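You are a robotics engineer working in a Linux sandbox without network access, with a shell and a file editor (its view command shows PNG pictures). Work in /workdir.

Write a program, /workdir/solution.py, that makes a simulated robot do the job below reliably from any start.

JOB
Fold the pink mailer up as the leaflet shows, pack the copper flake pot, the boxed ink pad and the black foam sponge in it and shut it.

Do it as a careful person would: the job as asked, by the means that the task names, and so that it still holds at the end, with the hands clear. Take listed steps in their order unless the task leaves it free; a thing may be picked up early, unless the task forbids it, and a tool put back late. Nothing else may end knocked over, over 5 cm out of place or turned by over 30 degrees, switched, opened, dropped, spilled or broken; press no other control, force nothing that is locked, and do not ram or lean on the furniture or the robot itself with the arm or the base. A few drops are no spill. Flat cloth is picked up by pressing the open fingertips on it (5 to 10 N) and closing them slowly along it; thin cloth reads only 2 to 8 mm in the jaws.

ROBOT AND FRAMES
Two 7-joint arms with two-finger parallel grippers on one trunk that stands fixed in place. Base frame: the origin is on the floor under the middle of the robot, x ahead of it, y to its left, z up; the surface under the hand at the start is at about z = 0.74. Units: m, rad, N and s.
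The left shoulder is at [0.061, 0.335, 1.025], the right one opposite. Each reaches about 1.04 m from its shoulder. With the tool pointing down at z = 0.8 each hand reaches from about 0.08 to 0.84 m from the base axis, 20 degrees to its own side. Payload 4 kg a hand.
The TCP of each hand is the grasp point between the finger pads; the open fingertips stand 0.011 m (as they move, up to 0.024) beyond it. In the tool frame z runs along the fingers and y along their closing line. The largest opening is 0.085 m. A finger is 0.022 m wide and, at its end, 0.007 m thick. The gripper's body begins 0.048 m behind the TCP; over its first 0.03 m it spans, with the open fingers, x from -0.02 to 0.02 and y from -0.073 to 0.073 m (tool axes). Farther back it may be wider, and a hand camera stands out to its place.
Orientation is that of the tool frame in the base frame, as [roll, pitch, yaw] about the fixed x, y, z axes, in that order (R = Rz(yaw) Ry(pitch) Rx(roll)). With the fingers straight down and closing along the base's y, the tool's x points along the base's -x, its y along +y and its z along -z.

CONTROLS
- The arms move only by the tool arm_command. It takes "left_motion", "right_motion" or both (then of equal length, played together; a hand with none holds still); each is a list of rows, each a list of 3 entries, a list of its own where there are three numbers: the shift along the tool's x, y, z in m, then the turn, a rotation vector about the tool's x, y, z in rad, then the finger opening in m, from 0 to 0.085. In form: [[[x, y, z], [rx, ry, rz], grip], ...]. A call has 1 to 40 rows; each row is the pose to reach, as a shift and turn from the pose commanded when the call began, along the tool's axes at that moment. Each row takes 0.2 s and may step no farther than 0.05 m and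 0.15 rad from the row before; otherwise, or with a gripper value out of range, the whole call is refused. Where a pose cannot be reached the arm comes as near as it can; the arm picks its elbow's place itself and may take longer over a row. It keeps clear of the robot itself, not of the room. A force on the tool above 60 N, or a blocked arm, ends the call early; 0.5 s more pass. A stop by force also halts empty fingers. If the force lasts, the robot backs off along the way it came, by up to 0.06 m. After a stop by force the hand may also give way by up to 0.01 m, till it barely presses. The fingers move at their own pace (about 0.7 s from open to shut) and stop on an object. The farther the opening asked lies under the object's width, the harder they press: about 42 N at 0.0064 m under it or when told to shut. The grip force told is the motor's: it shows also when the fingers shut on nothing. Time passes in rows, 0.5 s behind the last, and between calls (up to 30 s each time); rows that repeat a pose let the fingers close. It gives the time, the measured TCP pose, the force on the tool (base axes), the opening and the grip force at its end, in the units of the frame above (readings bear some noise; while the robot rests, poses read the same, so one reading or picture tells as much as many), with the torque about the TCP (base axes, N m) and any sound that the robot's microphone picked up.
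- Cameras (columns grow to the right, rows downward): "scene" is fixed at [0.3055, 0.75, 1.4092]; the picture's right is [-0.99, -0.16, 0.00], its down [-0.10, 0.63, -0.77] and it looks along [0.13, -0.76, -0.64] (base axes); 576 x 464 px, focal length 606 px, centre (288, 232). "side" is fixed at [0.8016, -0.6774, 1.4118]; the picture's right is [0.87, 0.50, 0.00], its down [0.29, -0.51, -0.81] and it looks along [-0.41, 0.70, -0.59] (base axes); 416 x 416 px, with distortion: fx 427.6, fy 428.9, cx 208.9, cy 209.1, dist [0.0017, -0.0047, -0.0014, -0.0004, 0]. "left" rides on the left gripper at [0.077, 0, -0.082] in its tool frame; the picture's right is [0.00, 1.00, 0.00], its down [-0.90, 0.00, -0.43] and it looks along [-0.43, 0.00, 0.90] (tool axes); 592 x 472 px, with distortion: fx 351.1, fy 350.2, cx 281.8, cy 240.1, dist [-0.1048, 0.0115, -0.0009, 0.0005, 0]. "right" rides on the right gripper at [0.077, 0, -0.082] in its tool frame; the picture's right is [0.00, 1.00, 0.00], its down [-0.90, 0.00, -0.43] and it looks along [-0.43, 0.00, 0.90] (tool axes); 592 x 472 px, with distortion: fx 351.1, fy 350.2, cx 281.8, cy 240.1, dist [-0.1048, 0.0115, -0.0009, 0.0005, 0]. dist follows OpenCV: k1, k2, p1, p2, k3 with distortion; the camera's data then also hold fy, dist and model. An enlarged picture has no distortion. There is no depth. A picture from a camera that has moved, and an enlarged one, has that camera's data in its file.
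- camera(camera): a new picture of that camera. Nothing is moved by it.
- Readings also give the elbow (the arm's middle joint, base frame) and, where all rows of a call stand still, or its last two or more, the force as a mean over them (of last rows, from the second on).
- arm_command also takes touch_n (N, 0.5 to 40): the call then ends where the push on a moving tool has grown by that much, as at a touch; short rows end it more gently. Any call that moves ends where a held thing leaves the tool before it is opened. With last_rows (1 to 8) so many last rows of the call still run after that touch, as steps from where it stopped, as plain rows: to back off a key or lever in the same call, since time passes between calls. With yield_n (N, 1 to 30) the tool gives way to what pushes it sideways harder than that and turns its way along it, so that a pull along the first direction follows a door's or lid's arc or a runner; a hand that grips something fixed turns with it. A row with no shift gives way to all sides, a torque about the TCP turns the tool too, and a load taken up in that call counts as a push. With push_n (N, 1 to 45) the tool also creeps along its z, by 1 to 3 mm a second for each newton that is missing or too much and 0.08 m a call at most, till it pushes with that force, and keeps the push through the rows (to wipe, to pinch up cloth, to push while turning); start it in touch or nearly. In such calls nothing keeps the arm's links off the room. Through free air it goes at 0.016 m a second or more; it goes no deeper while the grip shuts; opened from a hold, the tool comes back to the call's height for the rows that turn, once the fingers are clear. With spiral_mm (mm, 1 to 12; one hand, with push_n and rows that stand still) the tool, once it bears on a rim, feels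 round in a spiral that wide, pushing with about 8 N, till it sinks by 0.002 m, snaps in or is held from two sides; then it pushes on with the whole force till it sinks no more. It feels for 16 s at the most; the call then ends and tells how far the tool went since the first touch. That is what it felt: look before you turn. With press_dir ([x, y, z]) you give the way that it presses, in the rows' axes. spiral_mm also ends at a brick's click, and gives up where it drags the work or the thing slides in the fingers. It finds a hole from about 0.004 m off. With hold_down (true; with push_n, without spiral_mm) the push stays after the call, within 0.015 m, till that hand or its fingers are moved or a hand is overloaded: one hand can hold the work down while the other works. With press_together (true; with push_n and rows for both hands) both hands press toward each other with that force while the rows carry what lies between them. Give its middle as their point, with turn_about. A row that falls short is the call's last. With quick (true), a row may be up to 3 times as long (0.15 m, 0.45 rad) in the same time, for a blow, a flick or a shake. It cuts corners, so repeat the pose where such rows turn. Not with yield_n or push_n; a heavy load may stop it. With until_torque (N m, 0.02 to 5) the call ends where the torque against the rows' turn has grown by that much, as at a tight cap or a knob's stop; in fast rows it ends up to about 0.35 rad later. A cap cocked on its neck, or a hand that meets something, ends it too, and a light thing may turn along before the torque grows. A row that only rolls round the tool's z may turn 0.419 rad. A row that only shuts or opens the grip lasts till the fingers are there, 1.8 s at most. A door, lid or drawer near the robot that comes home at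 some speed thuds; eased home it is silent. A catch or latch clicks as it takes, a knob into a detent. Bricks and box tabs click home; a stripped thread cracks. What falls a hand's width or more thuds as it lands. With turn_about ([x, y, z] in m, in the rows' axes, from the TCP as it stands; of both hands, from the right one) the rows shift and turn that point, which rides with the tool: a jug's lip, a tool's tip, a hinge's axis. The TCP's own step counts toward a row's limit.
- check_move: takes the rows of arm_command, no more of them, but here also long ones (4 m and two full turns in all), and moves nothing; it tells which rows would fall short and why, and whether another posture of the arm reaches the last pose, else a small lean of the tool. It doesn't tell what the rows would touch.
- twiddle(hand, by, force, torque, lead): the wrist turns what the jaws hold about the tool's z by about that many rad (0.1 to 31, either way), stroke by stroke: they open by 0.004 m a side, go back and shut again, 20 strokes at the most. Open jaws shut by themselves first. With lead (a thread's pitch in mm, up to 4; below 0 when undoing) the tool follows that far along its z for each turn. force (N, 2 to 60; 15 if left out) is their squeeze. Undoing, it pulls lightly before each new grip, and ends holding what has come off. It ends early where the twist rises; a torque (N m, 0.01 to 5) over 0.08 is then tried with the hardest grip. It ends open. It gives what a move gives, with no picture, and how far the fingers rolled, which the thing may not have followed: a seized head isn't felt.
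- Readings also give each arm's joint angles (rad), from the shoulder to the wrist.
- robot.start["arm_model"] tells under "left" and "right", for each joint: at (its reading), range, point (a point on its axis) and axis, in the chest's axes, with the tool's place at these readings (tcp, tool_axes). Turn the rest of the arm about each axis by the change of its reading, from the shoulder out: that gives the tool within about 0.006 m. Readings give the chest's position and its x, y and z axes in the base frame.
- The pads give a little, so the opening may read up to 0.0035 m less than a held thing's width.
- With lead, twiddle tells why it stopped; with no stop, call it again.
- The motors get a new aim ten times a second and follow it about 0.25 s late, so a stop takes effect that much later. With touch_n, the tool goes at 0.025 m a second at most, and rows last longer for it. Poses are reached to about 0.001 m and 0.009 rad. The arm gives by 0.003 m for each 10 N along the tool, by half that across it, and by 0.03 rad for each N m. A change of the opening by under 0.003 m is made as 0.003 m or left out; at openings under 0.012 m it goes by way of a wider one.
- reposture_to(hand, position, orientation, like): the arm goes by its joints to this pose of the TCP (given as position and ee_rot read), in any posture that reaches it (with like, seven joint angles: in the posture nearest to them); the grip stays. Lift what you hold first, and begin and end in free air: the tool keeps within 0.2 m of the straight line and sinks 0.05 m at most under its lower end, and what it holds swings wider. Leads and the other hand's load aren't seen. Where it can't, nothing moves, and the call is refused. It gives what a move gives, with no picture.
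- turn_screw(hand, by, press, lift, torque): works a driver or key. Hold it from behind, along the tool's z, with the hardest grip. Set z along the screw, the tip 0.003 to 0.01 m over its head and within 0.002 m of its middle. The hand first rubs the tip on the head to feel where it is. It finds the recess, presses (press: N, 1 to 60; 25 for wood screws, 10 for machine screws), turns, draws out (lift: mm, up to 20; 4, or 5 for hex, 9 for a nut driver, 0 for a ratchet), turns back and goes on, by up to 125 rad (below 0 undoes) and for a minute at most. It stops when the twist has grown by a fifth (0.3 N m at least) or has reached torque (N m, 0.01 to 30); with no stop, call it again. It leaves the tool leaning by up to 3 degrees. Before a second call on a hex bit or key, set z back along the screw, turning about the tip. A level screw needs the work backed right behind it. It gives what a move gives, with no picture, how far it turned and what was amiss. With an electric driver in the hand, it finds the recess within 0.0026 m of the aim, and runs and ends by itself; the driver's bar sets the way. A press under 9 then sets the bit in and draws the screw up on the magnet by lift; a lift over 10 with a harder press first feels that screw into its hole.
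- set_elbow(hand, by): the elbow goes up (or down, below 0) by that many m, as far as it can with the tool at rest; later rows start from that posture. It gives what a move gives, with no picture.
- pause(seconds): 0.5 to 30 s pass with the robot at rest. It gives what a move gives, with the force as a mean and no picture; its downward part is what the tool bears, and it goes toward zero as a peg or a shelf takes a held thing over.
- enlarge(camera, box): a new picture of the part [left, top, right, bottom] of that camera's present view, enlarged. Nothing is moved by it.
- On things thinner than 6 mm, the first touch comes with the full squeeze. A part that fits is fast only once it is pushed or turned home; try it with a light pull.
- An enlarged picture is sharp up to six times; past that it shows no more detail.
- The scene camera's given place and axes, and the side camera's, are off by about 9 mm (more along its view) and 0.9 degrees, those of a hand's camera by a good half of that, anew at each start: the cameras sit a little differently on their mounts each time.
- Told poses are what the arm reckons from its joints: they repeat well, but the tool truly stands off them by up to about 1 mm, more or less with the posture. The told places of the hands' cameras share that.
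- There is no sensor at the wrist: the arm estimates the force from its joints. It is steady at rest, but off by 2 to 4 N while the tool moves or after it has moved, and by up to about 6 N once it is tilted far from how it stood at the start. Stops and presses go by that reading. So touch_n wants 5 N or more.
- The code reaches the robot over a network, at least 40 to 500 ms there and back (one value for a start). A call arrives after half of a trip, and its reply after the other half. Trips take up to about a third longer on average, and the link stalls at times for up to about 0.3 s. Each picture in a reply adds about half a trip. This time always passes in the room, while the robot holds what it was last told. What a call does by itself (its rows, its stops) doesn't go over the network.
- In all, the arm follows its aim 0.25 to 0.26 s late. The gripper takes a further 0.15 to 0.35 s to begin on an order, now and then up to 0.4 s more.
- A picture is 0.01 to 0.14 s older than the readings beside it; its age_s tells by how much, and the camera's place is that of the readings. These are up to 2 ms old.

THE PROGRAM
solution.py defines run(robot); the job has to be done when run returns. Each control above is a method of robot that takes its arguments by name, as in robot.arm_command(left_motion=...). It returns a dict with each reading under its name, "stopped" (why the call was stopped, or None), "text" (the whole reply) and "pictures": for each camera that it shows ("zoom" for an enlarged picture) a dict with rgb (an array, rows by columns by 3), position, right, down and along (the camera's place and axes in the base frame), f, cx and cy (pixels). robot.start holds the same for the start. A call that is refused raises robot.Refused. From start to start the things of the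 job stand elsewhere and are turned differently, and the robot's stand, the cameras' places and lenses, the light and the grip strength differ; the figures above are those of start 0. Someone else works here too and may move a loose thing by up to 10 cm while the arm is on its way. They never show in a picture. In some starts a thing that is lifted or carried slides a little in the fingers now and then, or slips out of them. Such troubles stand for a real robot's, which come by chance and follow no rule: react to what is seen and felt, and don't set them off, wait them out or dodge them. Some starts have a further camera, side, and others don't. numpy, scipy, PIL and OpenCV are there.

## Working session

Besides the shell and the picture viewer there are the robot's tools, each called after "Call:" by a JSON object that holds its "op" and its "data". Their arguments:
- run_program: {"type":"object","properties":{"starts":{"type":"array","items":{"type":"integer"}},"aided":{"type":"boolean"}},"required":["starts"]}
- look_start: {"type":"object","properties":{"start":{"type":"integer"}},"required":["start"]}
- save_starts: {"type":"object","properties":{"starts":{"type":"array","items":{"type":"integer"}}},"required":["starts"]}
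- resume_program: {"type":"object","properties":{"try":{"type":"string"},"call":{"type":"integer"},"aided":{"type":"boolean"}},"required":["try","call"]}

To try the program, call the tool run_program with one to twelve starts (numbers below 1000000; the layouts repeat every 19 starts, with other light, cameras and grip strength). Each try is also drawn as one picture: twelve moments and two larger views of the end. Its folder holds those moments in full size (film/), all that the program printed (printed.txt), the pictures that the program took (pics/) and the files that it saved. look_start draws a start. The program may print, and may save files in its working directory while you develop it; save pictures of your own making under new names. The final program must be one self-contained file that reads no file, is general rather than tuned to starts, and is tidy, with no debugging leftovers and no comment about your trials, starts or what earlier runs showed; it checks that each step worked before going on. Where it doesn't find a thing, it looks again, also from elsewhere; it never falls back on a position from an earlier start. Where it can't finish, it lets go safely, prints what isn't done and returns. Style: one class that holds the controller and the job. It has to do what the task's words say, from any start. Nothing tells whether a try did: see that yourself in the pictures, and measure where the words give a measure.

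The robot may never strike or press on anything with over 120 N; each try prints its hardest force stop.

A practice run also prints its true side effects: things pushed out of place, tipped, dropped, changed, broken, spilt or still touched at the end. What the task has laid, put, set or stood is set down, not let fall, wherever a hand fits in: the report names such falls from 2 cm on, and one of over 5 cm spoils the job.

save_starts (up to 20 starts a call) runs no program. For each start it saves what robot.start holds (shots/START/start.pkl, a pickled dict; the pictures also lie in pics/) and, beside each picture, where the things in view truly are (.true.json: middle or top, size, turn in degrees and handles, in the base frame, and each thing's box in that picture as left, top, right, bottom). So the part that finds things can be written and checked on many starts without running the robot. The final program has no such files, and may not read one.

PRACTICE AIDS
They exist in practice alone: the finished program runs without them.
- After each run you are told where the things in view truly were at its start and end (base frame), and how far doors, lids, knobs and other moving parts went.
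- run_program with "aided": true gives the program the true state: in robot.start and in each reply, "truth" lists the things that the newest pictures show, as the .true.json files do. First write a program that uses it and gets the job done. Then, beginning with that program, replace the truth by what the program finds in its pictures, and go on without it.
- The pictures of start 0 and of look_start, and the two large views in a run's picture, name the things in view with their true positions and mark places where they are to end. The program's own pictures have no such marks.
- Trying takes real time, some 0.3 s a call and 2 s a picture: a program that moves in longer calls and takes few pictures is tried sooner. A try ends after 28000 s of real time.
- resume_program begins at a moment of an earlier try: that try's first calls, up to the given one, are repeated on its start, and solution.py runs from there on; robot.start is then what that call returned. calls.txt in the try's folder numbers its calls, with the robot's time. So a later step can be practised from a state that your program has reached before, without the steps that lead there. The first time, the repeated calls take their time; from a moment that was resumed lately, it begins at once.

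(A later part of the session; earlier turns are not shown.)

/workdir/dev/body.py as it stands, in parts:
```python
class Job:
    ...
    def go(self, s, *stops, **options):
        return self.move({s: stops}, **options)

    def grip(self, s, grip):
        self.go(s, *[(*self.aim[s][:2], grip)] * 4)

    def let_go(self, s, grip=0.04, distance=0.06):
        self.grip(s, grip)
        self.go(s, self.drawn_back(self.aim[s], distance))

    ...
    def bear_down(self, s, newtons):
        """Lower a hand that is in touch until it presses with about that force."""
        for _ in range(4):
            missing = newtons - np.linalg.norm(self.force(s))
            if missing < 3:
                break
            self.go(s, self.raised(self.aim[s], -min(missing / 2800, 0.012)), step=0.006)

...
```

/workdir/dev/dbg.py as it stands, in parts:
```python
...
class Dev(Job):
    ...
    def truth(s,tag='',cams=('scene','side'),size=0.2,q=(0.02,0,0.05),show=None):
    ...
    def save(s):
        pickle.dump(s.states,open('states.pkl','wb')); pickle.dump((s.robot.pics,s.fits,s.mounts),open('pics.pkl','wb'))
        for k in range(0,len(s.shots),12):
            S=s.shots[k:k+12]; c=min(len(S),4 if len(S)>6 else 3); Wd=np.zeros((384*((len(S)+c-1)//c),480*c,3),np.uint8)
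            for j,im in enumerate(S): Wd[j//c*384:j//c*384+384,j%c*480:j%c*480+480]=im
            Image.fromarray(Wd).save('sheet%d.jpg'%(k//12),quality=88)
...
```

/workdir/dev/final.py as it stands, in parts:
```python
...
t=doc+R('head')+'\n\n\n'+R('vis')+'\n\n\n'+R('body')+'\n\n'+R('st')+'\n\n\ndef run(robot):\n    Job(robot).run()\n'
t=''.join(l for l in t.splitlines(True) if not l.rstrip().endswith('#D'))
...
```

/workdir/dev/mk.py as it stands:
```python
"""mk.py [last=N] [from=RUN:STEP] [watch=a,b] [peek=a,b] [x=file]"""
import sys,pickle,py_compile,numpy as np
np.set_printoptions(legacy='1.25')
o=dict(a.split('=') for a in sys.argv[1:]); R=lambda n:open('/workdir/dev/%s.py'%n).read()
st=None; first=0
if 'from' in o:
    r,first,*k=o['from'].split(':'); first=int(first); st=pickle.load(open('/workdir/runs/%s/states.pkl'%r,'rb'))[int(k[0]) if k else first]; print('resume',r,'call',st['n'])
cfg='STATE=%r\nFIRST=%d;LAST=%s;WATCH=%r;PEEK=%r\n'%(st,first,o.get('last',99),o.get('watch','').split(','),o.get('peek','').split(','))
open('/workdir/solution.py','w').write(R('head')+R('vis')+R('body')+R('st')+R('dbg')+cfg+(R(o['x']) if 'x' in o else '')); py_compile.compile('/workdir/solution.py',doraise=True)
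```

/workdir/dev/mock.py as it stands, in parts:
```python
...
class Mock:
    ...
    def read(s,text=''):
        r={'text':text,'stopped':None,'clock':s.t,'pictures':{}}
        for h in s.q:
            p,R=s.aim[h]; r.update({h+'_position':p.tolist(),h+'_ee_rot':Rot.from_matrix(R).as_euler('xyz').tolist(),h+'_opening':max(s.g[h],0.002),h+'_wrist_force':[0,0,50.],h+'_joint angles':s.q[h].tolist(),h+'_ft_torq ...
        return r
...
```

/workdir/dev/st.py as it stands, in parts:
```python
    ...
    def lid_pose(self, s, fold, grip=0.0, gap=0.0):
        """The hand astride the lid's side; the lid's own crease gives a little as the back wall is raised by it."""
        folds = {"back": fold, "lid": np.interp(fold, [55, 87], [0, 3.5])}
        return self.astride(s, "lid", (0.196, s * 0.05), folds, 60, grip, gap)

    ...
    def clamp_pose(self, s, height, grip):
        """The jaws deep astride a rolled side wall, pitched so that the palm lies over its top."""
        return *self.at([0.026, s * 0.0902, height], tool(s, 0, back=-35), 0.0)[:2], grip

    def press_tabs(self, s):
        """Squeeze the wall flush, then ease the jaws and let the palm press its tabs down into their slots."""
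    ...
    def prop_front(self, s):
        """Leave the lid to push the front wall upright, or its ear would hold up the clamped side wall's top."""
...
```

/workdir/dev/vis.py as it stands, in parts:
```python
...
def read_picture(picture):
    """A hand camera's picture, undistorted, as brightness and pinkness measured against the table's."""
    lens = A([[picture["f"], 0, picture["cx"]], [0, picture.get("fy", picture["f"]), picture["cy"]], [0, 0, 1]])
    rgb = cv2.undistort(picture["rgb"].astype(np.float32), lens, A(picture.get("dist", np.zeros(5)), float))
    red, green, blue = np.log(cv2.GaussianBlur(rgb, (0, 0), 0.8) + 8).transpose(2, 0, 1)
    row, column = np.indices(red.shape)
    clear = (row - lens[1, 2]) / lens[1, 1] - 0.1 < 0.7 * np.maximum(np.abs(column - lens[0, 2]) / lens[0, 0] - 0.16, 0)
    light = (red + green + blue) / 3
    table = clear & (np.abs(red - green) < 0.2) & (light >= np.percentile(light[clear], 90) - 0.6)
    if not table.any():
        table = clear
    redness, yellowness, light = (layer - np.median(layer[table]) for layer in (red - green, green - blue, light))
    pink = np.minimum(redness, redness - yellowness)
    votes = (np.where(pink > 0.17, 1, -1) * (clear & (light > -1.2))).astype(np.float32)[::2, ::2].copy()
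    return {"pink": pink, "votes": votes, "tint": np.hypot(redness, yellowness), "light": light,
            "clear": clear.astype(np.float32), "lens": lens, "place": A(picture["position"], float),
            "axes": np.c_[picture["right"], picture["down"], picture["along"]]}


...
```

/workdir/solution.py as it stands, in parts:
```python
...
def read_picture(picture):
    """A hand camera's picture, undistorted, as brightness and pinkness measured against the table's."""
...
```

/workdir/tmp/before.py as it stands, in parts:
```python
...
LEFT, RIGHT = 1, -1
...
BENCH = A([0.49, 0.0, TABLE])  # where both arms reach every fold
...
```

View /workdir/tmp/s227.png

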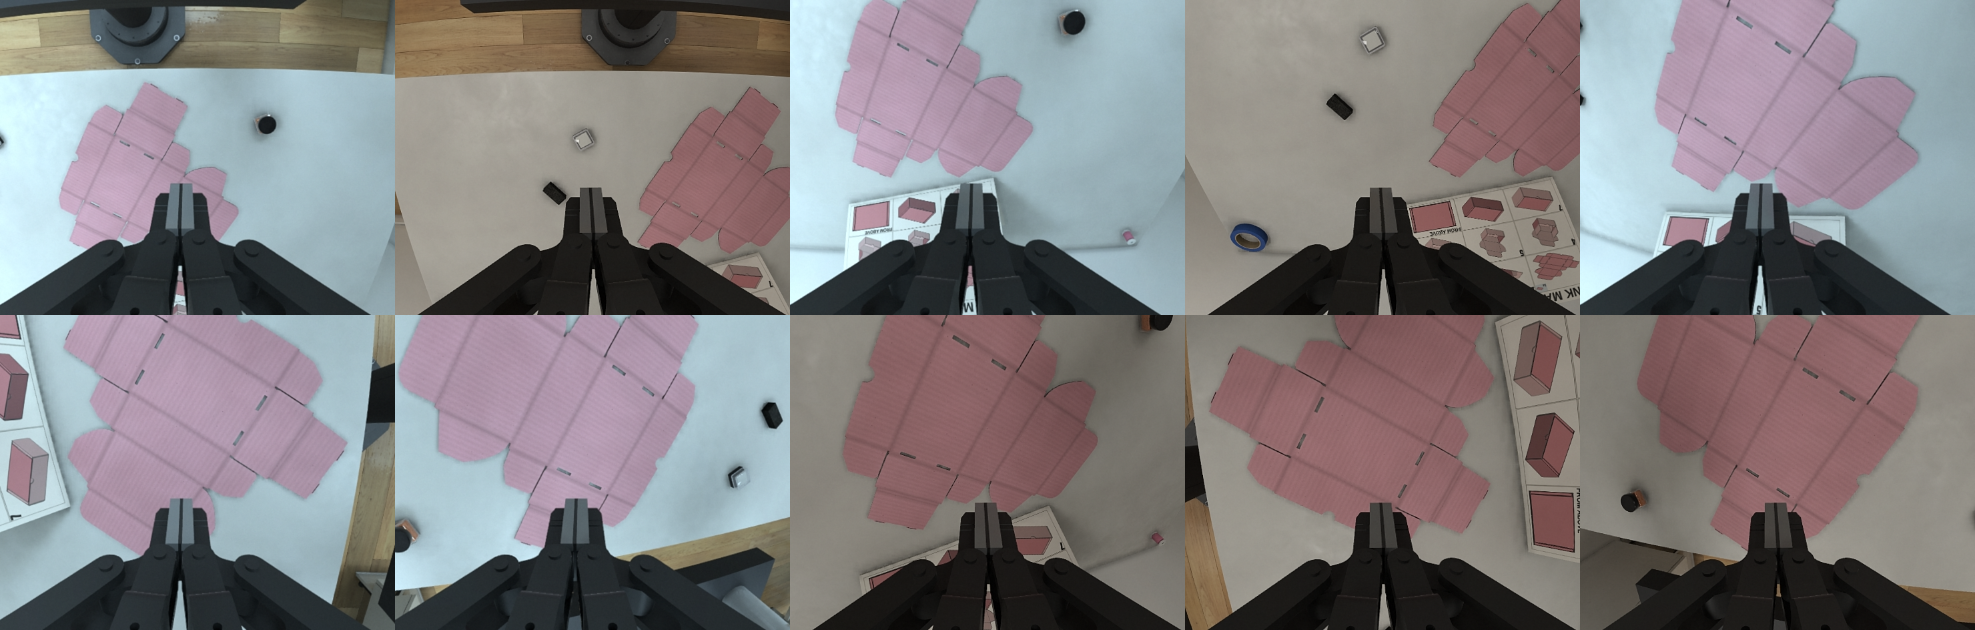

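```bash
cd /workdir && cat dev/mock.py | head -60; cat dev/dbg.py; cat dev/lg.sh; python3 - <<'E'
import sys,glob,json,cv2,numpy as np
sys.path.insert(0,'/workdir')
import solution as S
def load(p):
    j=json.load(open(p[:-4]+'.json')); j['rgb']=cv2.imread(p)[:,:,::-1].copy(); return j
for p in sorted(glob.glob('runs/077_start227/pics/*_left.png')+glob.glob('runs/077_start227/pics/*_right.png'))[2:12]:
    j=load(p); v=S.read_picture(j)
    r,g,b=np.log(cv2.GaussianBlur(j['rgb'].astype(np.float32),(0,0),0.8)+8).transpose(2,0,1)
    c=v['clear']>0
    print(p[-14:], 'r-g pct',np.percentile((r-g)[c],[5,25,50,75,95]).round(2),'pink share',(v['pink'][c]>0.17).mean().round(2), np.percentile(v['pink'][c],[5,50,95]).round(2))
E
```

```text
"""kinematic stand-in for the robot: reach checks only"""
import sys; sys.path[:0]=['/workdir','/workdir/dev']
import numpy as np, geo
from scipy.spatial.transform import Rotation as Rot
A=np.array; np.set_printoptions(suppress=True,linewidth=170)
class Refused(Exception): pass
class Mock:
    Refused=Refused
    def __init__(s,q=None,verbose=True):
        s.q={h:A(geo.AM[h]['at'],float) for h in('left','right')} if q is None else {h:A(v,float) for h,v in q.items()}
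        s.aim={h:geo.fk(h,s.q[h])[:2] for h in s.q}; s.g={h:0.085 for h in s.q}; s.t=0; s.n=0; s.bad=0; s.verbose=verbose; s.log=[]; s.start=s.read()
    def read(s,text=''):
        r={'text':text,'stopped':None,'clock':s.t,'pictures':{}}
        for h in s.q:
            p,R=s.aim[h]; r.update({h+'_position':p.tolist(),h+'_ee_rot':Rot.from_matrix(R).as_euler('xyz').tolist(),h+'_opening':max(s.g[h],0.002),h+'_wrist_force':[0,0,50.],h+'_joint angles':s.q[h].tolist(),h+'_ft_torque':[0,0,0]})
        return r
    def arm_command(s,left_motion=None,right_motion=None,**kw):
        s.n+=1; out=[]
        for h,m in(('left',left_motion),('right',right_motion)):
            if not m: continue
            p0,R0=s.aim[h]; worst=0; Q=[]
            for d,w,g in m:
                p=p0+R0@A(d); R=R0@Rot.from_rotvec(w).as_matrix(); s.q[h],e=geo.ik(h,s.q[h],p,R,8); worst=max(worst,e); Q.append(s.q[h]); s.g[h]=g
                s.log.append((s.n,h,p,R,g))
            s.aim[h]=(p,R); Q=np.degrees(Q); mar=np.minimum(Q-np.degrees(geo.LIM[:,0]),np.degrees(geo.LIM[:,1])-Q).min(0)
            s.bad+=worst>0.003
            if s.verbose or worst>0.003: out.append('%s %s near:J%d %.0f |J6|min %.0f%s'%(h[0],Q[-1].round().astype(int),mar.argmin()+1,mar.min(),np.abs(Q[:,5]).min(),' SHORT %.3f'%worst if worst>0.003 else ''))
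        s.t+=0.2*len(left_motion or right_motion)+0.7
        if out and s.verbose is not None:
            f=sys._getframe(1)
            while f.f_code.co_name in('move','go','grip','g'): f=f.f_back
            print(s.n,f.f_code.co_name,*out)
        return s.read()
    def reposture_to(s,hand,position,orientation,like):
        R=Rot.from_euler('xyz',orientation).as_matrix(); s.q[hand],e=geo.ik(hand,like,A(position),R,40,null=0); s.aim[hand]=(A(position),R); s.t+=3
        if s.verbose: print('reposture',hand,np.degrees(s.q[hand]).round(),round(e,3))
        return s.read()
    def pause(s,seconds): return s.read()
def job(x=0.48,y=0.0,heading=0,verbose=True):
    import solution as sol
    class J(sol.Job):
        def see(s,*a,**k): pass
        truth=rep=joints=see
    m=Mock(verbose=verbose); j=J(m); j.origin=A([x,y,0.74]); j.axes=geo.rz(heading); j.folds={'front':75,'back':69}
    return j,m,sol
import pickle,time
from PIL import Image
SHORT={'front wall':'F','back wall':'B','lid':'lid','tuck flap':'tuck','left lid wing':'Lw','right lid wing':'Rw','left front ear':'Lfe','right front ear':'Rfe','left back ear':'Lbe','right back ear':'Rbe','left outer wall':'Lo','left wall top':'Lt','left inner wall':'Li','right outer wall':'Ro','right wall top':'Rt','right inner wall':'Ri'}
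KEY={'F':'front','B':'back','lid':'lid','tuck':'tuck'}
for _S,_s in(('L',1),('R',-1)):
    for _a,_b in(('w','wing'),('fe','front ear'),('be','back ear'),('o','outer'),('t','top'),('i','inner')): KEY[_S+_a]=(_b,_s)
YEK={v:k for k,v in KEY.items()}
QUIET=('side88','side180','ear','back','picked','set','deep')
def f3(v,k=1000,d=0): return '['+' '.join('%.*f'%(d,x*k) for x in v)+']'
class _R:
    def __init__(s,r): s._r=r; s.start=r.start; s.Refused=r.Refused; s.n=0; s.T={}; s.fresh={}; s.pics=[]; s.loud=False
    def __getattr__(s,k):
        f=getattr(s._r,k)
        def g(**kw):
            r=f(**kw); s.n+=1
            t={t['name']:t for t in r.get('truth') or []}
            if k=='camera':
                s.T.update(t); s.fresh.update(t)
                if kw['camera'] in('left','right'): p=dict(r['pictures'][kw['camera']]); p['rgb']=cv2.imencode('.png',np.ascontiguousarray(p['rgb']))[1]; s.pics.append((s.n,kw['camera'],p,t))
            elif k!='enlarge': s.fresh={}
            for l in r['text'].split('\n')*(k!='check_move' or s.loud):
                if any(w in l for w in('sound','heard','click','thud','micro','out of reach','short','keeps clear','stopped')): print('   >>',s.n,l[:130].replace('; the commanded pose is now the measured one',''))
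            return r
        return g
class Dev(Job):
    def __init__(s,robot,n0=0):
        r=_R(robot); r.n=n0
        if 'left_position' not in r.start: r.start=r.pause(seconds=0.5)
        Job.__init__(s,r); s.shots=[]; s.cams={}; s.states={}; s.watch=(); s.peek=(); s.fits=[]; s.k=max(FIRST,1)-1
    def steps(s): return list(Job.steps(s))[max(FIRST,1)-1:LAST]
    def survey(s):
        if not FIRST: Job.survey(s)
    def angles(s): return {SHORT[k[12:]]:t['now'] for k,t in s.robot.fresh.items() if 'now' in t and k[12:] in SHORT}
    def truth(s,tag='',cams=('scene','side'),size=0.2,q=(0.02,0,0.05),show=None):
        for cam in cams:
            try: c=s.robot.camera(camera=cam)['pictures'][cam]
            except s.robot.Refused: continue
            if cam==show:
                d=s.origin+s.axes@A(q)-c['position']; z=d@c['along']; x=c['cx']+c['f']*(d@c['right'])/z; y=c['cy']+c['f']*(d@c['down'])/z; w=c['f']*size/z
                H,Wd=c['rgb'].shape[:2]
                im=s.robot.enlarge(camera=cam,box=[int(max(0,x-w)),int(max(0,y-w*.8)),int(min(Wd,x+w)),int(min(H,y+w*.8))])['pictures']['zoom']['rgb']
                s.shot(im,tag)
        m=s.robot.fresh.get('pink mailer')
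        print('  #%d'%s.robot.n,tag,' '.join('%s=%.0f'%kv for kv in sorted(s.angles().items()) if abs(kv[1])>1.5),(f3(s.axes.T@(A(m['centre'])-s.origin)),round((m['yaw']+270-s.heading)%360-180),m['tilt']) if m else '')
    def shot(s,im,tag):
        im=cv2.resize(np.ascontiguousarray(im),(480,384),interpolation=cv2.INTER_AREA); cv2.putText(im,tag,(5,20),0,0.7,(255,255,0),2); s.shots.append(im)
    def where(s,h):
        p,R=s.measured(h); return s.axes.T@(p+R@A([0,0,finger_length(s.aim[h][2])])-s.origin)
    def rep(s,tag,*hs):
        print('  ',tag,'#%d'%s.robot.n,*['%s%s e%s F%s g%.1f'%(HAND[k][0],f3(s.where(k)),f3(s.axes.T@(s.measured(k)[0]-s.aim[k][0])),f3(s.axes.T@s.force(k),1),s.opening(k)*1000) for k in hs or HAND])
    def note(s,tag,*a):
        if tag in('survey','locate'):
            met,v=a[:2]; m=s.robot.fresh.get('pink mailer') or s.robot.T.get('pink mailer'); an=s.angles(); o=''
            if m: o='err%s %.1f'%(f3(v[:2]-m['centre'][:2],d=1),(v[2]-m['yaw']+90)%360-180)
            if tag=='locate':
                o+=' '+' '.join('%s=%.0f%s'%(YEK[k],x,'/%.0f'%an[YEK[k]] if abs(an.get(YEK[k],x)-x)>1.5 else '' if YEK[k] in an or not m else '?') for k,x in zip(s.folds,v[3:]) if abs(x-s.folds[k])>3 or abs(an.get(YEK[k],x)-x)>4)
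                s.fits.append((s.robot.n,v,s.folds,met))
            print('  ',tag,'#%d met %.2f at%s %.0f'%(s.robot.n,met,f3(v[:2]),v[2]),o)
        elif tag=='thing':
            t=a[0]
            if not t: print('   thing none')
            else:
                T=s.robot.fresh.get(t['kind']); e=T and t['middle']-T['centre'][:2]
                if T is None or np.abs(e).max()>0.0035: print('   thing',t['kind'][:5],f3(t['middle']),f3([t['width'],t['length']]),T and f3(e))
        elif tag=='step': s.k+=1; s.states[s.k]=s.state(); print('%d %s #%d t=%.0f'%(s.k,a[0],s.robot.n,s.reply['clock']))
        elif tag=='again': s.truth('again',show='scene')
        elif tag=='abort': s.truth('abort',show='side'); s.truth('abort',cams=('scene',),show='scene')
        elif tag=='plan': print('   plan #%d'%s.robot.n,*a)
        elif tag=='contents':
            print('   contents',a[1].sum(),*[(k[:5],f3(s.axes.T@(A(t['centre'])-s.origin))) for k,t in s.robot.fresh.items() if k in GOODS])
        else:
            if tag not in QUIET: s.rep(tag,*a)
            if tag in s.watch: s.truth(tag,show='side')
            elif tag in s.peek: s.truth(tag)
    def bear_down(s,h,n):
        Job.bear_down(s,h,n)
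        if n!=42 and n!=38: print('   (%d:%.0f)'%(n,np.linalg.norm(s.force(h))),end='')
    def state(s): return dict(n=s.robot.n,packed=s.packed.copy(),floor=np.argwhere(s.floor[::5,::5]).tolist(),origin=list(s.origin),heading=float(s.heading),folds={k:float(v) for k,v in s.folds.items()},mounts={k:list(map(float,v)) for k,v in s.mounts.items()},
        goods={k:dict(t,middle=list(map(float,t['middle']))) for k,t in s.goods.items()},aim={h:(p.tolist(),R.tolist(),float(g)) for h,(p,R,g) in s.aim.items()})
    def load(s,d):
        s.packed=d.get('packed',set())
        for i,j in d.get('floor',[]): s.floor[5*i:5*i+5,5*j:5*j+5]=1
        s.origin=A(d['origin']); s.heading=d['heading']; s.folds=d['folds']; s.mounts={k:A(v) for k,v in d['mounts'].items()}
        s.goods={k:dict(t,middle=A(t['middle'])) for k,t in d['goods'].items()}; s.aim={h:(A(p),A(R),g) for h,(p,R,g) in d['aim'].items()}
    def save(s):
        pickle.dump(s.states,open('states.pkl','wb')); pickle.dump((s.robot.pics,s.fits,s.mounts),open('pics.pkl','wb'))
        for k in range(0,len(s.shots),12):
            S=s.shots[k:k+12]; c=min(len(S),4 if len(S)>6 else 3); Wd=np.zeros((384*((len(S)+c-1)//c),480*c,3),np.uint8)
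            for j,im in enumerate(S): Wd[j//c*384:j//c*384+384,j%c*480:j%c*480+480]=im
            Image.fromarray(Wd).save('sheet%d.jpg'%(k//12),quality=88)
def run(robot):
    import sys; out=sys.stdout; sys.stdout=open('log.txt','w',buffering=1)
    b=Dev(robot,STATE['n'] if STATE else 0); b.watch=WATCH; b.peek=PEEK
    if STATE: b.load(STATE)
    try: b.run(); b.states[b.k+1]=b.state()
    finally:
        b.save(); sys.stdout.close(); sys.stdout=out; L=open('log.txt').read().split('\n'); print(sum('again' in l for l in L),'again;',L[-2][:70])
#!/bin/bash
# lg.sh RUN : compact view of troubles in each start's log
for d in /workdir/runs/$1_start*; do echo "== $(basename $d)"; python3 - $d/log.txt <<'P'
import sys,re
L=open(sys.argv[1]).read().split('\n'); step=''; shown=None; out=[]
for k,l in enumerate(L):
    if re.match(r'\d+ ',l): step=l; continue
    m=re.search(r'met ([\d.]+)',l)
    if '(28:' in l or (re.search(r'^ +\(\d\d:',l)):
        f=re.findall(r'\(\d\d:(\d+)\)',l); out.append('[%s%s]'%(','.join(f),' click' if 'click' in l else '')); continue
    if 'click' in l: out.append('[click]'); continue
    if 'again' in l or 'While' in l or 'Stopped' in l or 'abort' in l or 'thud' in l or 'force' in l or (m and float(m[1])<0.75) or 'thing none' in l or 'out of reach' in l and 'row 1 (' not in l:
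        if shown!=step: print(' ',step); shown=step
        print('  ',re.sub(r'\s+',' ',l)[:170])
print('  ',*out,L[-2][:40] if len(L)>1 else '',step[-8:])
P
done
s/005_left.png r-g pct [-0.14 -0.14 -0.13  0.04  0.15] pink share 0.13 [-0.08 -0.    0.29]
/006_right.png r-g pct [0.02 0.02 0.03 0.21 0.33] pink share 0.18 [-0.09 -0.    0.3 ]
s/009_left.png r-g pct [-0.14 -0.14 -0.13  0.14  0.16] pink share 0.3 [-0.01 -0.    0.29]
/010_right.png r-g pct [0.02 0.02 0.03 0.07 0.33] pink share 0.24 [-0.01  0.    0.3 ]
s/014_left.png r-g pct [-0.14 -0.14 -0.13  0.14  0.15] pink share 0.45 [-0.02 -0.    0.28]
s/016_left.png r-g pct [-0.14 -0.13  0.07  0.14  0.16] pink share 0.0 [-0.37 -0.03  0.03]
s/019_left.png r-g pct [-0.14 -0.14  0.05  0.15  0.15] pink share 0.0 [-0.34 -0.15  0.03]
/023_right.png r-g pct [0.02 0.03 0.03 0.32 0.33] pink share 0.45 [-0.01  0.01  0.3 ]
/025_right.png r-g pct [0.02 0.03 0.29 0.32 0.36] pink share 0.56 [-0.01  0.28  0.35]
/028_right.png r-g pct [0.02 0.02 0.06 0.32 0.33] pink share 0.49 [-0.01  0.03  0.31]
```

```bash
cd /workdir && ls shots | wc -l; ls shots | tr '\n' ' '; ls shots/$(ls shots | head -1)/ shots/$(ls shots | head -1)/pics; nproc; cat > tmp/cast.py <<'E'
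import sys,glob,json,cv2,numpy as np,pickle
from multiprocessing import Pool
cv2.setNumThreads(1)
A=np.array
def load(p):
    j=json.load(open(p[:-4]+'.json')); j['rgb']=cv2.imread(p)[:,:,::-1].copy(); return j
def refs(p):
    picture=load(p)
    lens = A([[picture["f"], 0, picture["cx"]], [0, picture.get("fy", picture["f"]), picture["cy"]], [0, 0, 1]])
    rgb = cv2.undistort(picture["rgb"].astype(np.float32), lens, A(picture.get("dist", np.zeros(5)), float))
    red, green, blue = np.log(cv2.GaussianBlur(rgb, (0, 0), 0.8) + 8).transpose(2, 0, 1)
    row, column = np.indices(red.shape)
    clear = (row - lens[1, 2]) / lens[1, 1] - 0.1 < 0.7 * np.maximum(np.abs(column - lens[0, 2]) / lens[0, 0] - 0.16, 0)
    light = (red + green + blue) / 3
    bright=clear&(light >= np.percentile(light[clear], 90) - 0.6)
    old = bright & (np.abs(red - green) < 0.2)
    new = bright & (red-green < np.percentile((red-green)[bright],10)+0.15)
    f=lambda t:[float(np.median(l[t])) for l in (red-green,green-blue,light)]+[float(t.sum()/bright.sum())]
    return p,f(old if old.any() else clear),f(new)
if __name__=='__main__':
    P=[p for r in('073','074','076','077') for h in('left','right') for p in glob.glob('runs/%s_start*/pics/*_%s.png'%(r,h))]
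    print(len(P))
    R=Pool().map(refs,P,50); pickle.dump(R,open('tmp/cast.pkl','wb'))
    G={}
    for p,o,n in R: G.setdefault((p.split('/')[1],p.split('_')[-1]),[]).append((p,o,n))
    M=[]
    for k,L in sorted(G.items()):
        o=A([l[1] for l in L]); n=A([l[2] for l in L]); m=np.median(n,0); M.append(m)
        eo=np.abs(o[:,:2]-m[:2]).max(0); en=np.abs(n[:,:2]-m[:2]).max(0)
        if eo.max()>0.025 or en.max()>0.025 or np.abs(o-n)[:,2].max()>0.03: print(k,m.round(2),'old',eo.round(3),'new',en.round(3),'dlight',np.abs(o-n)[:,2].max().round(2),'min share',n[:,3].min().round(2))
    M=A(M); print(M.min(0),M.max(0),M.std(0)); print(min(n[3] for _,_,n in R))
E
time python3 tmp/cast.py
```

```text
19
0 1 10 11 12 13 14 15 16 17 18 2 3 4 5 6 7 8 9 shots/0/:
pics
start.pkl

shots/0/pics:
000_left.json
000_left.png
000_left.true.json
000_right.json
000_right.png
000_right.true.json
000_scene.json
000_scene.png
000_scene.true.json
000_side.json
000_side.png
000_side.true.json
2
3429
('073_start100', 'right.png') [0.01 0.04 5.15 0.76] old [0.005 0.008] new [0.004 0.008] dlight 0.03 min share 0.41
('073_start101', 'left.png') [0.01 0.03 5.1  0.6 ] old [0.006 0.004] new [0.006 0.003] dlight 0.04 min share 0.41
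('073_start110', 'right.png') [-0.04  0.03  5.23  0.81] old [0.004 0.007] new [0.004 0.007] dlight 0.04 min share 0.38
('074_start113', 'left.png') [-0.01  0.03  5.19  0.69] old [0.007 0.003] new [0.007 0.003] dlight 0.05 min share 0.44
('074_start113', 'right.png') [0.   0.02 5.19 0.78] old [0.007 0.003] new [0.005 0.003] dlight 0.05 min share 0.41
('074_start118', 'left.png') [ 0.   -0.01  4.96  0.7 ] old [0.007 0.004] new [0.006 0.002] dlight 0.05 min share 0.39
('074_start118', 'right.png') [-0.01 -0.01  5.08  0.71] old [0.008 0.003] new [0.006 0.003] dlight 0.09 min share 0.42
('074_start420013', 'left.png') [ 0.01 -0.    5.16  0.65] old [0.006 0.003] new [0.006 0.002] dlight 0.03 min share 0.42
('074_start901234', 'left.png') [0.02 0.01 5.16 0.59] old [0.006 0.004] new [0.006 0.004] dlight 0.05 min share 0.31
('074_start901234', 'right.png') [-0.04  0.02  5.17  0.77] old [0.007 0.004] new [0.005 0.004] dlight 0.06 min share 0.39
('076_start210', 'left.png') [-0.01  0.03  5.15  0.65] old [0.006 0.004] new [0.007 0.002] dlight 0.06 min share 0.37
('076_start211', 'left.png') [0.01 0.04 5.26 0.6 ] old [0.007 0.004] new [0.004 0.002] dlight 0.04 min share 0.42
('076_start212', 'left.png') [0.02 0.05 5.33 0.66] old [0.007 0.003] new [0.008 0.003] dlight 0.03 min share 0.42
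('076_start212', 'right.png') [0.02 0.07 5.19 0.77] old [0.007 0.004] new [0.005 0.004] dlight 0.03 min share 0.41
('076_start213', 'right.png') [0.04 0.08 5.12 0.73] old [0.006 0.004] new [0.006 0.004] dlight 0.04 min share 0.43
('076_start216', 'left.png') [0.02 0.07 5.18 0.62] old [0.007 0.004] new [0.007 0.005] dlight 0.06 min share 0.32
('077_start223', 'left.png') [0.01 0.06 5.12 0.62] old [0.006 0.006] new [0.005 0.006] dlight 0.03 min share 0.43
('077_start225', 'left.png') [-0.09 -0.    5.09  0.59] old [0.045 0.006] new [0.007 0.003] dlight 0.1 min share 0.39
('077_start225', 'right.png') [-0.01  0.01  4.99  0.73] old [0.01  0.007] new [0.006 0.004] dlight 0.06 min share 0.42
('077_start226', 'left.png') [-0.01 -0.    5.06  0.62] old [0.006 0.005] new [0.004 0.003] dlight 0.05 min share 0.42
('077_start226', 'right.png') [-0.02  0.02  5.18  0.81] old [0.006 0.005] new [0.004 0.005] dlight 0.1 min share 0.43
('077_start227', 'left.png') [-0.14 -0.04  5.28  0.54] old [0.265 0.073] new [0.001 0.002] dlight 0.11 min share 0.42
('077_start654321', 'right.png') [-0.01  0.    5.28  0.79] old [0.007 0.003] new [0.005 0.003] dlight 0.04 min share 0.42
[-0.13613963 -0.04292917  4.83631516  0.5429626 ] [0.11328888 0.11385942 5.33255243 0.87724745] [0.03715066 0.03322643 0.09775595 0.08021469]
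0.3057825859737405
real	0m46.158s
user	1m12.103s
sys	0m11.619s
```

```bash
cd /workdir && grep -h -i "click" runs/*/log.txt | sed 's/.*>> [0-9]* //' | sed 's/[0-9.]\+/N/g' | sort | uniq -c | sort -rn | head; grep -h -B1 -A3 "click" runs/06*/log.txt runs/07*/log.txt | grep -o "[LR]t=[0-9/?]* [LR]i=[0-9/?]*" | sort | uniq -c | sort -k2 | head -70; cat runs/077_start61234/printed.txt; ls runs/077_start61234
```

```text
     72 heard: click, click
     10 Lt=89 Li=91
      1 Lt=89/81 Li=91/98
      1 Lt=89/83 Li=91/96
      1 Lt=89/85 Li=91/95
      2 Lt=89/86 Li=91/93
      1 Lt=89/90 Li=91/89
      1 Lt=89/91 Li=91/88
      1 Lt=89/91 Li=91/89
      4 Lt=89/92 Li=91/87
      3 Lt=89/92 Li=91/88
      7 Lt=89/93 Li=91/86
      4 Lt=89/94 Li=91/86
      4 Rt=89 Ri=91
      1 Rt=89 Ri=91/89
      1 Rt=89/90 Ri=91/89
      7 Rt=89/91 Ri=91/88
      3 Rt=89/92 Ri=91/87
      4 Rt=89/92 Ri=91/88
     13 Rt=89/93 Ri=91/86
      3 Rt=89/93 Ri=91/87
     10 Rt=89/94 Ri=91/86
The mailer is folded, packed and shut.
calls.txt
film
film.png
pics
printed.txt
solution.py
```

```bash
cd /workdir && grep -B5 -E "[LR]t=89/8[1-6] " runs/06*/log.txt runs/07*/log.txt | cut -c1-220; echo; grep -n "press_tabs" -A16 dev/st.py | sed -n 1,60p; grep -h -E "^\s+\(37" runs/07*/log.txt | cut -c1-110 | sed 's/  */ /g' | head -40
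```

```text
runs/065_start1/log.txt-   (55:53)   seat #229 r[28 -89 12] e[2 1 28] F[-7 -6 52] g10.4
runs/065_start1/log.txt-   locate #237 met 0.90 at[494 0] -0 err[-0.4 1.2] -0.3 F=91? B=90? Lfe=95/88 Ro=87/90 Rt=89/91 Ri=91/88
runs/065_start1/log.txt-11 roll the left side wall #238 t=507
runs/065_start1/log.txt-   >> 252 heard: click, click
runs/065_start1/log.txt-   (28:25)   seat #255 l[28 89 12] e[2 -1 13] F[-2 -0 25] g9.6
runs/065_start1/log.txt:   locate #263 met 0.96 at[495 -1] -1 err[0.2 0.9] -0.7 Lo=90 Lt=89/86 Li=91/93
--
runs/065_start16/log.txt-   (55:53)   (55:55)   seat #230 r[30 -88 13] e[4 2 28] F[-9 -7 52] g10.0
runs/065_start16/log.txt-   locate #238 met 0.96 at[494 -2] 0 err[-1.2 -1.0] 0.2 F=91? B=90? Lfe=95/89 Rfe=94/90 Ro=91 Rt=89/91 Ri=91/88
runs/065_start16/log.txt-11 roll the left side wall #239 t=526
runs/065_start16/log.txt-   >> 253 heard: click, click
runs/065_start16/log.txt-   (28:26)   seat #254 l[28 91 18] e[1 0 12] F[-6 6 23] g9.5
runs/065_start16/log.txt:   locate #262 met 0.97 at[494 1] 0 err[-0.6 -0.3] 0.3 Lfe=95/90 Lo=89 Lt=89/81 Li=91/98
runs/065_start16/log.txt-12 pack the copper flake pot #263 t=585
runs/065_start16/log.txt:   locate #277 met 0.97 at[494 1] 0 err[-0.7 -0.3] 0.4 Lfe=95/90 Lt=89/81 Li=91/98
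runs/065_start16/log.txt-   contents 849.0 ('coppe', '[26 24 19]') ('boxed', '[-55 -444 11]') ('black', '[124 -422 9]')
runs/065_start16/log.txt-13 pack the black foam sponge #281 t=623
runs/065_start16/log.txt:   locate #295 met 0.98 at[494 1] 0 err[-0.6 -0.2] 0.4 Lfe=95/90 Lt=89/81 Li=91/98
--
runs/065_start2/log.txt-   (55:53)   (55:52)   seat #223 r[27 -88 12] e[2 2 25] F[-10 -7 50] g10.6
runs/065_start2/log.txt-   locate #231 met 0.94 at[494 1] -0 err[0.1 -0.4] -0.0 F=91? B=90? Lfe=96/88 Ro=89 Rt=89/91 Ri=91/88
runs/065_start2/log.txt-11 roll the left side wall #232 t=476
runs/065_start2/log.txt-   >> 246 heard: click, click
runs/065_start2/log.txt-   (28:26)   seat #249 l[28 90 13] e[2 0 13] F[-1 2 27] g9.6
runs/065_start2/log.txt:   locate #257 met 0.99 at[494 -1] -0 err[1.2 -0.5] -0.2 Lo=90 Lt=89/86 Li=91/93
--
runs/065_start4/log.txt-   (36:33)   (44:42)   seat #222 r[29 -89 12] e[3 1 20] F[-4 -4 39] g9.6
runs/065_start4/log.txt-   locate #230 met 0.95 at[495 -1] 0 err[-0.0 -0.4] 0.2 F=91? B=90? Lfe=96/90 Rfe=94/90 Ro=90 Rt=89/93 Ri=91/87
runs/065_start4/log.txt-11 roll the left side wall #231 t=552
runs/065_start4/log.txt-   >> 245 heard: click, click
runs/065_start4/log.txt-   (28:26)   seat #248 l[28 89 14] e[2 -1 14] F[-4 3 25] g9.6
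runs/065_start4/log.txt:   locate #256 met 0.98 at[495 -0] 0 err[1.2 0.7] 0.1 Lo=90 Lt=89/85 Li=91/95 Rfe=94/90 Ri=91/87
--
runs/065_start9/log.txt-   (44:41)   (50:47)   seat #221 r[28 -90 13] e[2 0 24] F[-11 -7 45] g9.7
runs/065_start9/log.txt-   locate #229 met 0.96 at[491 -1] -0 err[-0.7 0.5] -0.2 F=91? B=89? Lfe=95/89 Rfe=94/90 Ro=90 Rt=89/90 Ri=91/89
runs/065_start9/log.txt-11 roll the left side wall #230 t=523
runs/065_start9/log.txt-   >> 244 heard: click, click
runs/065_start9/log.txt-   (28:26)   seat #246 l[28 89 14] e[2 -1 13] F[-5 1 24] g9.7
runs/065_start9/log.txt:   locate #254 met 0.99 at[495 0] -0 err[0.5 0.1] -0.3 Lo=90 Lt=89/83 Li=91/96 Rfe=94/90
runs/065_start9/log.txt-12 pack the copper flake pot #255 t=582
runs/065_start9/log.txt:   locate #269 met 0.98 at[495 0] -0 err[1.0 0.1] -0.4 Lfe=95/90 Lt=89/83 Li=91/96

376:    def press_tabs(self, s):
377-        """Squeeze the wall flush, then ease the jaws and let the palm press its tabs down into their slots."""
378-        self.grip(s, 0.003)
379-        self.grip(s, 0.0075)
380-        self.go(s, self.clamp_pose(s, 0.005, 0.0075), step=0.003)
381-        for newtons in (37, 44, 50, 55, 55, 55):
382-            latched = self.clicks
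383-            self.bear_down(s, newtons)
384-            self.go(s, *[self.aim[s]] * 8)
385-            if latched:
386-                break
387-        self.note("seat", s)  #D
388-        self.go(s, self.clamp_pose(s, 0.017, 0.0075), step=0.01)
389-
390-    def prop_front(self, s):
391-        """Leave the lid to push the front wall upright, or its ear would hold up the clamped side wall's top."""
392-        def pose(u):
--
409:        self.press_tabs(s)
410-        for _ in range(3):
411-            if not self.clicks:
412-                self.grip(s, 0.003)
413-                self.prop_front(-s)
414:                self.press_tabs(s)
415-        if not self.clicks:
416-            print(f"The tabs of the {HAND[s]} side wall were not heard to click home.")
417-        self.let_go(s, 0.035, 0.08)
418-        self.let_go(-s, distance=0.11)
419-
420-    def push_tuck(self, s):
421-        def pose(fold):
422-            return self.behind("tuck", (0.272, s * 0.03), {"back": 87, "lid": 3.5, "tuck": fold}, tool(s, 90, out=15))
423-
424-        self.go(s, self.raised(pose(-25), 0.06), pose(-25))
425-        self.go(s, *map(pose, np.linspace(-25, 118, 10)), step=0.02)
426-        self.go(s, pose(90), pose(60), self.raised(pose(45), 0.04), step=0.02)
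427-
428-    def pinch_wing(self, s, folds):
429-        """One finger leads the wing round while the other backs the lid, until the two are pinched flat."""
430-        lid, corner = panel_frame("lid", folds)
 (37:35) (44:42) >> 245 heard: click, click
 (37:35) seat #278 l[28 89 12] e[2 -1 17] F[-5 2 33] g9.6
 (37:35) >> 232 heard: click, click
 (37:36) seat #263 l[27 89 12] e[1 -1 17] F[-7 6 33] g9.7
 (37:36) (44:43) seat #240 r[28 -89 12] e[2 1 23] F[-8 -4 42] g9.7
 (37:34) seat #268 l[28 90 12] e[1 -0 16] F[-4 5 34] g9.7
 (37:35) (44:42) >> 245 heard: click, click
 (37:36) seat #276 l[27 89 11] e[1 -1 17] F[-4 2 35] g9.6
 (37:37) (44:43) (50:49) (55:55) (55:54) (55:54) seat #244 r[27 -89 14] e[1 1 28] F[-6 -8 53] g1
 (37:35) >> 260 heard: click, click
 (37:35) (44:42) (50:50) (55:55) (55:55) (55:56) seat #302 l[29 88 14] e[4 -2 27] F[-8 5 54] g12
 (37:36) seat #316 l[28 88 12] e[2 -2 18] F[-6 3 34] g9.5
 (37:36) (44:42) >> 225 heard: click, click
 (37:35) seat #256 l[27 88 11] e[1 -2 17] F[-8 -1 33] g9.7
 (37:34) >> 261 heard: click, click
 (37:38) seat #294 l[28 88 12] e[2 -2 18] F[-6 3 37] g9.5
 (37:35) (44:42) >> 241 heard: click, click
 (37:35) seat #272 l[28 88 13] e[2 -2 17] F[-9 4 33] g9.7
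 (37:34) >> 236 heard: click, click
 (37:35) seat #268 l[27 88 12] e[1 -2 17] F[-6 4 35] g9.5
 (37:36) (44:41) (50:49) (55:53) (55:53) >> 244 heard: click, click
 (37:34) seat #275 l[29 88 14] e[2 -2 17] F[-7 4 34] g9.6
 (37:34) (44:42) >> 240 heard: click, click
 (37:34) seat #270 l[28 88 13] e[2 -2 18] F[-9 2 33] g9.6
 (37:35) >> 236 heard: click, click
 (37:35) seat #267 l[27 89 12] e[1 -1 17] F[-6 7 32] g9.6
```

```bash
cd /workdir && awk 'NR>=185 && NR<=285{printf "%s:%s:%s ",$1,$2,substr($4,1,3)}' runs/077_start61234/calls.txt
```

```text
185:373.1:arm 186:377.6:arm 187:379.8:arm 188:382.0:arm 189:383.3:arm 190:390.3:arm 191:390.6:cam 192:391.0:cam 193:393.7:arm 194:394.8:rep 195:397.5:rep 196:401.7:arm 197:404.3:arm 198:405.8:arm 199:406.8:arm 200:412.0:arm 201:415.8:arm 202:418.1:arm 203:420.3:arm 204:421.8:arm 205:428.8:arm 206:429.0:cam 207:429.5:cam 208:432.5:arm 209:435.8:rep 210:436.8:rep 211:440.8:arm 212:443.1:arm 213:444.7:arm 214:445.7:arm 215:450.8:arm 216:454.6:arm 217:457.0:arm 218:459.2:arm 219:460.7:arm 220:467.7:arm 221:467.9:cam 222:468.5:cam 223:471.7:arm 224:472.7:rep 225:476.0:rep 226:480.2:arm 227:483.2:arm 228:484.7:arm 229:485.7:arm 230:490.9:arm 231:492.2:arm 232:493.6:arm 233:497.4:arm 234:499.1:arm 235:503.9:arm 236:507.4:arm 237:509.8:arm 238:511.3:arm 239:513.3:arm 240:514.3:arm 241:515.2:arm 242:517.6:arm 243:518.6:arm 244:520.9:arm 245:521.9:arm 246:522.9:arm 247:525.2:arm 248:526.2:arm 249:528.6:arm 250:530.9:arm 251:533.3:arm 252:534.7:arm 253:536.6:arm 254:537.8:arm 255:540.0:arm 256:541.4:arm 257:548.4:arm 258:548.6:cam 259:549.0:cam 260:552.3:arm 261:553.5:rep 262:555.5:rep 263:559.4:arm 264:562.0:arm 265:564.2:arm 266:565.1:arm 267:570.3:arm 268:571.7:arm 269:573.0:arm 270:576.8:arm 271:578.6:arm 272:583.3:arm 273:586.8:arm 274:588.6:arm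 275:590.5:arm 276:593.1:arm 277:594.0:arm 278:595.0:arm 279:597.4:arm 280:598.6:arm 281:600.9:arm 282:602.2:arm 283:604.4:arm 284:605.9:arm 285:612.9:arm 
```

```bash
cd /workdir && mkdir -p dev/bak077 && cp dev/{head,vis,body,st}.py dev/bak077/ && python3 - <<'E'
p='/workdir/dev/vis.py'; t=open(p).read()
old='''    table = clear & (np.abs(red - green) < 0.2) & (light >= np.percentile(light[clear], 90) - 0.6)
    if not table.any():
        table = clear
'''
new='''    bright = clear & (light >= np.percentile(light[clear], 90) - 0.6)
    table = bright & (red - green < np.percentile((red - green)[bright], 10) + 0.15)
'''
assert old in t; open(p,'w').write(t.replace(old,new))
E
cat > dev/x14.py <<'E'
def run(robot):
    b=Dev(robot,238); b.origin=BENCH; b.heading=0.0; s=RIGHT
    b.aim={RIGHT:b.clamp_pose(s,0.021,0.0075),LEFT:b.lid_pose(LEFT,87)}
    b.rep('start')
    b.go(s, b.clamp_pose(s, 0.005, 0.0075), step=0.003)
    for n in (37,44,50,55,55,55):
        b.bear_down(s,n); b.go(s,*[b.aim[s]]*8)
    b.rep('pressed',s)
    b.go(s, b.clamp_pose(s, 0.017, 0.0075), step=0.01)
    b.truth('lifted',cams=('scene','side','left','right'),show='scene'); print('clicks',b.clicks)
    b.grip(s,0.003); b.prop_front(-s); b.truth('propped',cams=('scene','side','left','right'),show='scene')
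    b.press_tabs(s); b.truth('again',cams=('scene','side','left','right'),show='scene')
    b.let_go(s,0.035,0.08); b.let_go(-s,distance=0.11); b.truth('free',show='scene'); b.save()
E
python3 dev/mk.py x=x14
```

```text
(no output)
```

Call:
{"op": "resume_program", "data": {"try": "077_start61234", "call": 238, "aided": true}}

```text
start 61234: the program ran to its end; ended at 583 s after 51 calls; force stops 0; side effects: none; picture: runs/078_start61234/film.png
truly, at the start (base frame, m): pink mailer middle [0.541, 0.041, 0.741], turned -110.0 degrees; copper flake pot middle [0.52, 0.337, 0.756], turned 46.0 degrees; pink mailer inside top [0.545, 0.04, 0.743], turned -110.0 degrees; boxed ink pad middle [0.439, -0.24, 0.751], turned -169.0 degrees; black foam sponge middle [0.608, -0.259, 0.749]; pink mailer right inner wall middle [0.475, -0.141, 0.741], turned to 0.0 degrees (shut 90.0, open 0.0); pink mailer left front ear middle [0.499, 0.179, 0.741], turned to -0.0 degrees (shut 90.0, open 0.0); pink mailer right wall top middle [0.487, -0.109, 0.741], turned to 0.0 degrees (shut 90.0, open 0.0); pink mailer right outer wall middle [0.499, -0.076, 0.741], turned to -0.0 degrees (shut 90.0, open 0.0); pink mailer right back ear middle [0.584, -0.096, 0.741], turned to 0.0 degrees (shut 90.0, open 0.0); pink mailer left wall top middle [0.596, 0.192, 0.741], turned to 0.0 degrees (shut 90.0, open 0.0); pink mailer left inner wall middle [0.608, 0.224, 0.741], turned to 0.0 degrees (shut 90.0, open 0.0); pink mailer left outer wall middle [0.584, 0.159, 0.741], turned to -0.0 degrees (shut 90.0, open 0.0); pink mailer front wall middle [0.459, 0.071, 0.741], turned to 0.0 degrees (shut 90.0, open 0.0); pink mailer right front ear middle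 [0.421, -0.037, 0.741], turned to -0.0 degrees (shut 90.0, open 0.0); pink mailer right lid wing middle [0.67, -0.117, 0.741], turned to 0.0 degrees (shut 90.0, open 0.0)
truly, at the end (base frame, m): pink mailer middle [0.495, 0.0, 0.741], turned -89.0 degrees; copper flake pot middle [0.519, 0.439, 0.756], turned 46.0 degrees; pink mailer inside top [0.499, 0.0, 0.743], turned -89.0 degrees; boxed ink pad middle [0.44, -0.439, 0.751], turned -169.0 degrees; black foam sponge middle [0.62, -0.42, 0.749]; pink mailer right wall top middle [0.496, -0.09, 0.805], turned to 84.5 degrees (shut 90.0, open 0.0); pink mailer right front ear middle [0.465, -0.09, 0.771], turned to 89.5 degrees (shut 90.0, open 0.0); pink mailer right inner wall middle [0.496, -0.086, 0.774], turned to 94.8 degrees (shut 90.0, open 0.0); pink mailer right outer wall middle [0.496, -0.093, 0.773], turned to 89.6 degrees (shut 90.0, open 0.0); pink mailer right lid wing middle [0.552, -0.104, 0.86], turned to -1.4 degrees (shut 90.0, open 0.0); pink mailer left lid wing middle [0.55, 0.106, 0.86], turned to -1.0 degrees (shut 90.0, open 0.0); pink mailer front wall middle [0.439, 0.0, 0.773], turned to 91.2 degrees (shut 90.0, open 0.0); pink mailer lid middle [0.55, 0.001, 0.859], turned to -0.5 degrees (shut 90.0, open 0.0); pink mailer back wall middle [0.551, 0.001, 0.773], turned to 90.8 degrees (shut 90.0, open 0.0); pink mailer tuck flap middle [0.55, 0.001, 0.942], turned to 0.0 degrees (shut 90.0, open 0.0); pink mailer left back ear middle [0.525, 0.091, 0.771], turned to 88.5 degrees (shut 90.0, open 0.0)
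truly, parts that move: pink mailer right inner wall turns from 90 (shut) to 0 (open) degrees: 0 at the start, 0 to 122.2 on the way, 94.8 at the end; pink mailer left front ear turns from 90 (shut) to 0 (open) degrees: -0 at the start, -33.9 to 172 on the way, 88.9 at the end; pink mailer right wall top turns from 90 (shut) to 0 (open) degrees: 0 at the start, 0 to 85.7 on the way, 84.5 at the end; pink mailer right outer wall turns from 90 (shut) to 0 (open) degrees: -0 at the start, -0 to 93.8 on the way, 89.6 at the end; pink mailer right back ear turns from 90 (shut) to 0 (open) degrees: 0 at the start, -0.3 to 172 on the way, 89.5 at the end; pink mailer left wall top turns from 90 (shut) to 0 (open) degrees: 0 at the start, 0 to 3.8 on the way, 1 at the end; pink mailer left inner wall turns from 90 (shut) to 0 (open) degrees: 0 at the start, 0 to 3.3 on the way, 1.1 at the end; pink mailer left outer wall turns from 90 (shut) to 0 (open) degrees: -0 at the start, -0 to 7.7 on the way, 0.6 at the end
   start #238 l[60 50 142] e[1 0 1] F[2 -2 2] g2.7 r[24 -90 20] e[-1 1 -1] F[-2 3 2] g9.5
   (37:35)   (44:43)   (50:49)   (55:54)   (55:53)   (55:53)   >> 252 heard: click, click
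   pressed #252 r[27 -89 13] e[1 2 23] F[-11 -3 48] g9.9
  #258 lifted B=91 F=87 Lbe=88 Lw=-2 Rbe=90 Rfe=90 Ri=95 Ro=90 Rt=85 ('[8 -1 3]', 1, 1)
clicks 2
   prop #263 l[-49 -30 52] e[-7 0 0] F[-12 2 3] g0.0
  #270 propped B=91 F=91 Lbe=88 Rfe=90 Ri=95 Ro=90 Rt=85 ('[9 0 4]', 1, 1)
   (37:36)   seat #276 r[27 -88 13] e[1 2 16] F[-8 -2 33] g9.5
  #282 again B=91 F=91 Lbe=88 Rfe=90 Ri=95 Ro=90 Rt=86 ('[8 0 4]', 1, 1)
  #289 free B=91 F=91 Lbe=88 Rfe=90 Ri=95 Ro=90 Rt=84 ('[5 0 1]', 1, 0)
```

```bash
cd /workdir && cat > dev/x14.py <<'E'
def run(robot):
    b=Dev(robot,238); b.origin=BENCH; b.heading=0.0; s=RIGHT
    b.aim={RIGHT:b.clamp_pose(s,0.021,0.0075),LEFT:b.lid_pose(LEFT,87)}
    b.go(s, b.clamp_pose(s, 0.005, 0.0075), step=0.003)
    for n in (37,44,50,55,55,55,55,55,55):
        b.bear_down(s,n); b.go(s,*[b.aim[s]]*8); b.rep('held',s)
        if b.clicks: b.truth('held',cams=('scene','side','right'))
    b.go(s, b.clamp_pose(s, 0.017, 0.0075), step=0.01)
    b.let_go(s,0.035,0.08); b.let_go(-s,distance=0.11); b.truth('free')
E
python3 dev/mk.py x=x14
```

```text
(no output)
```

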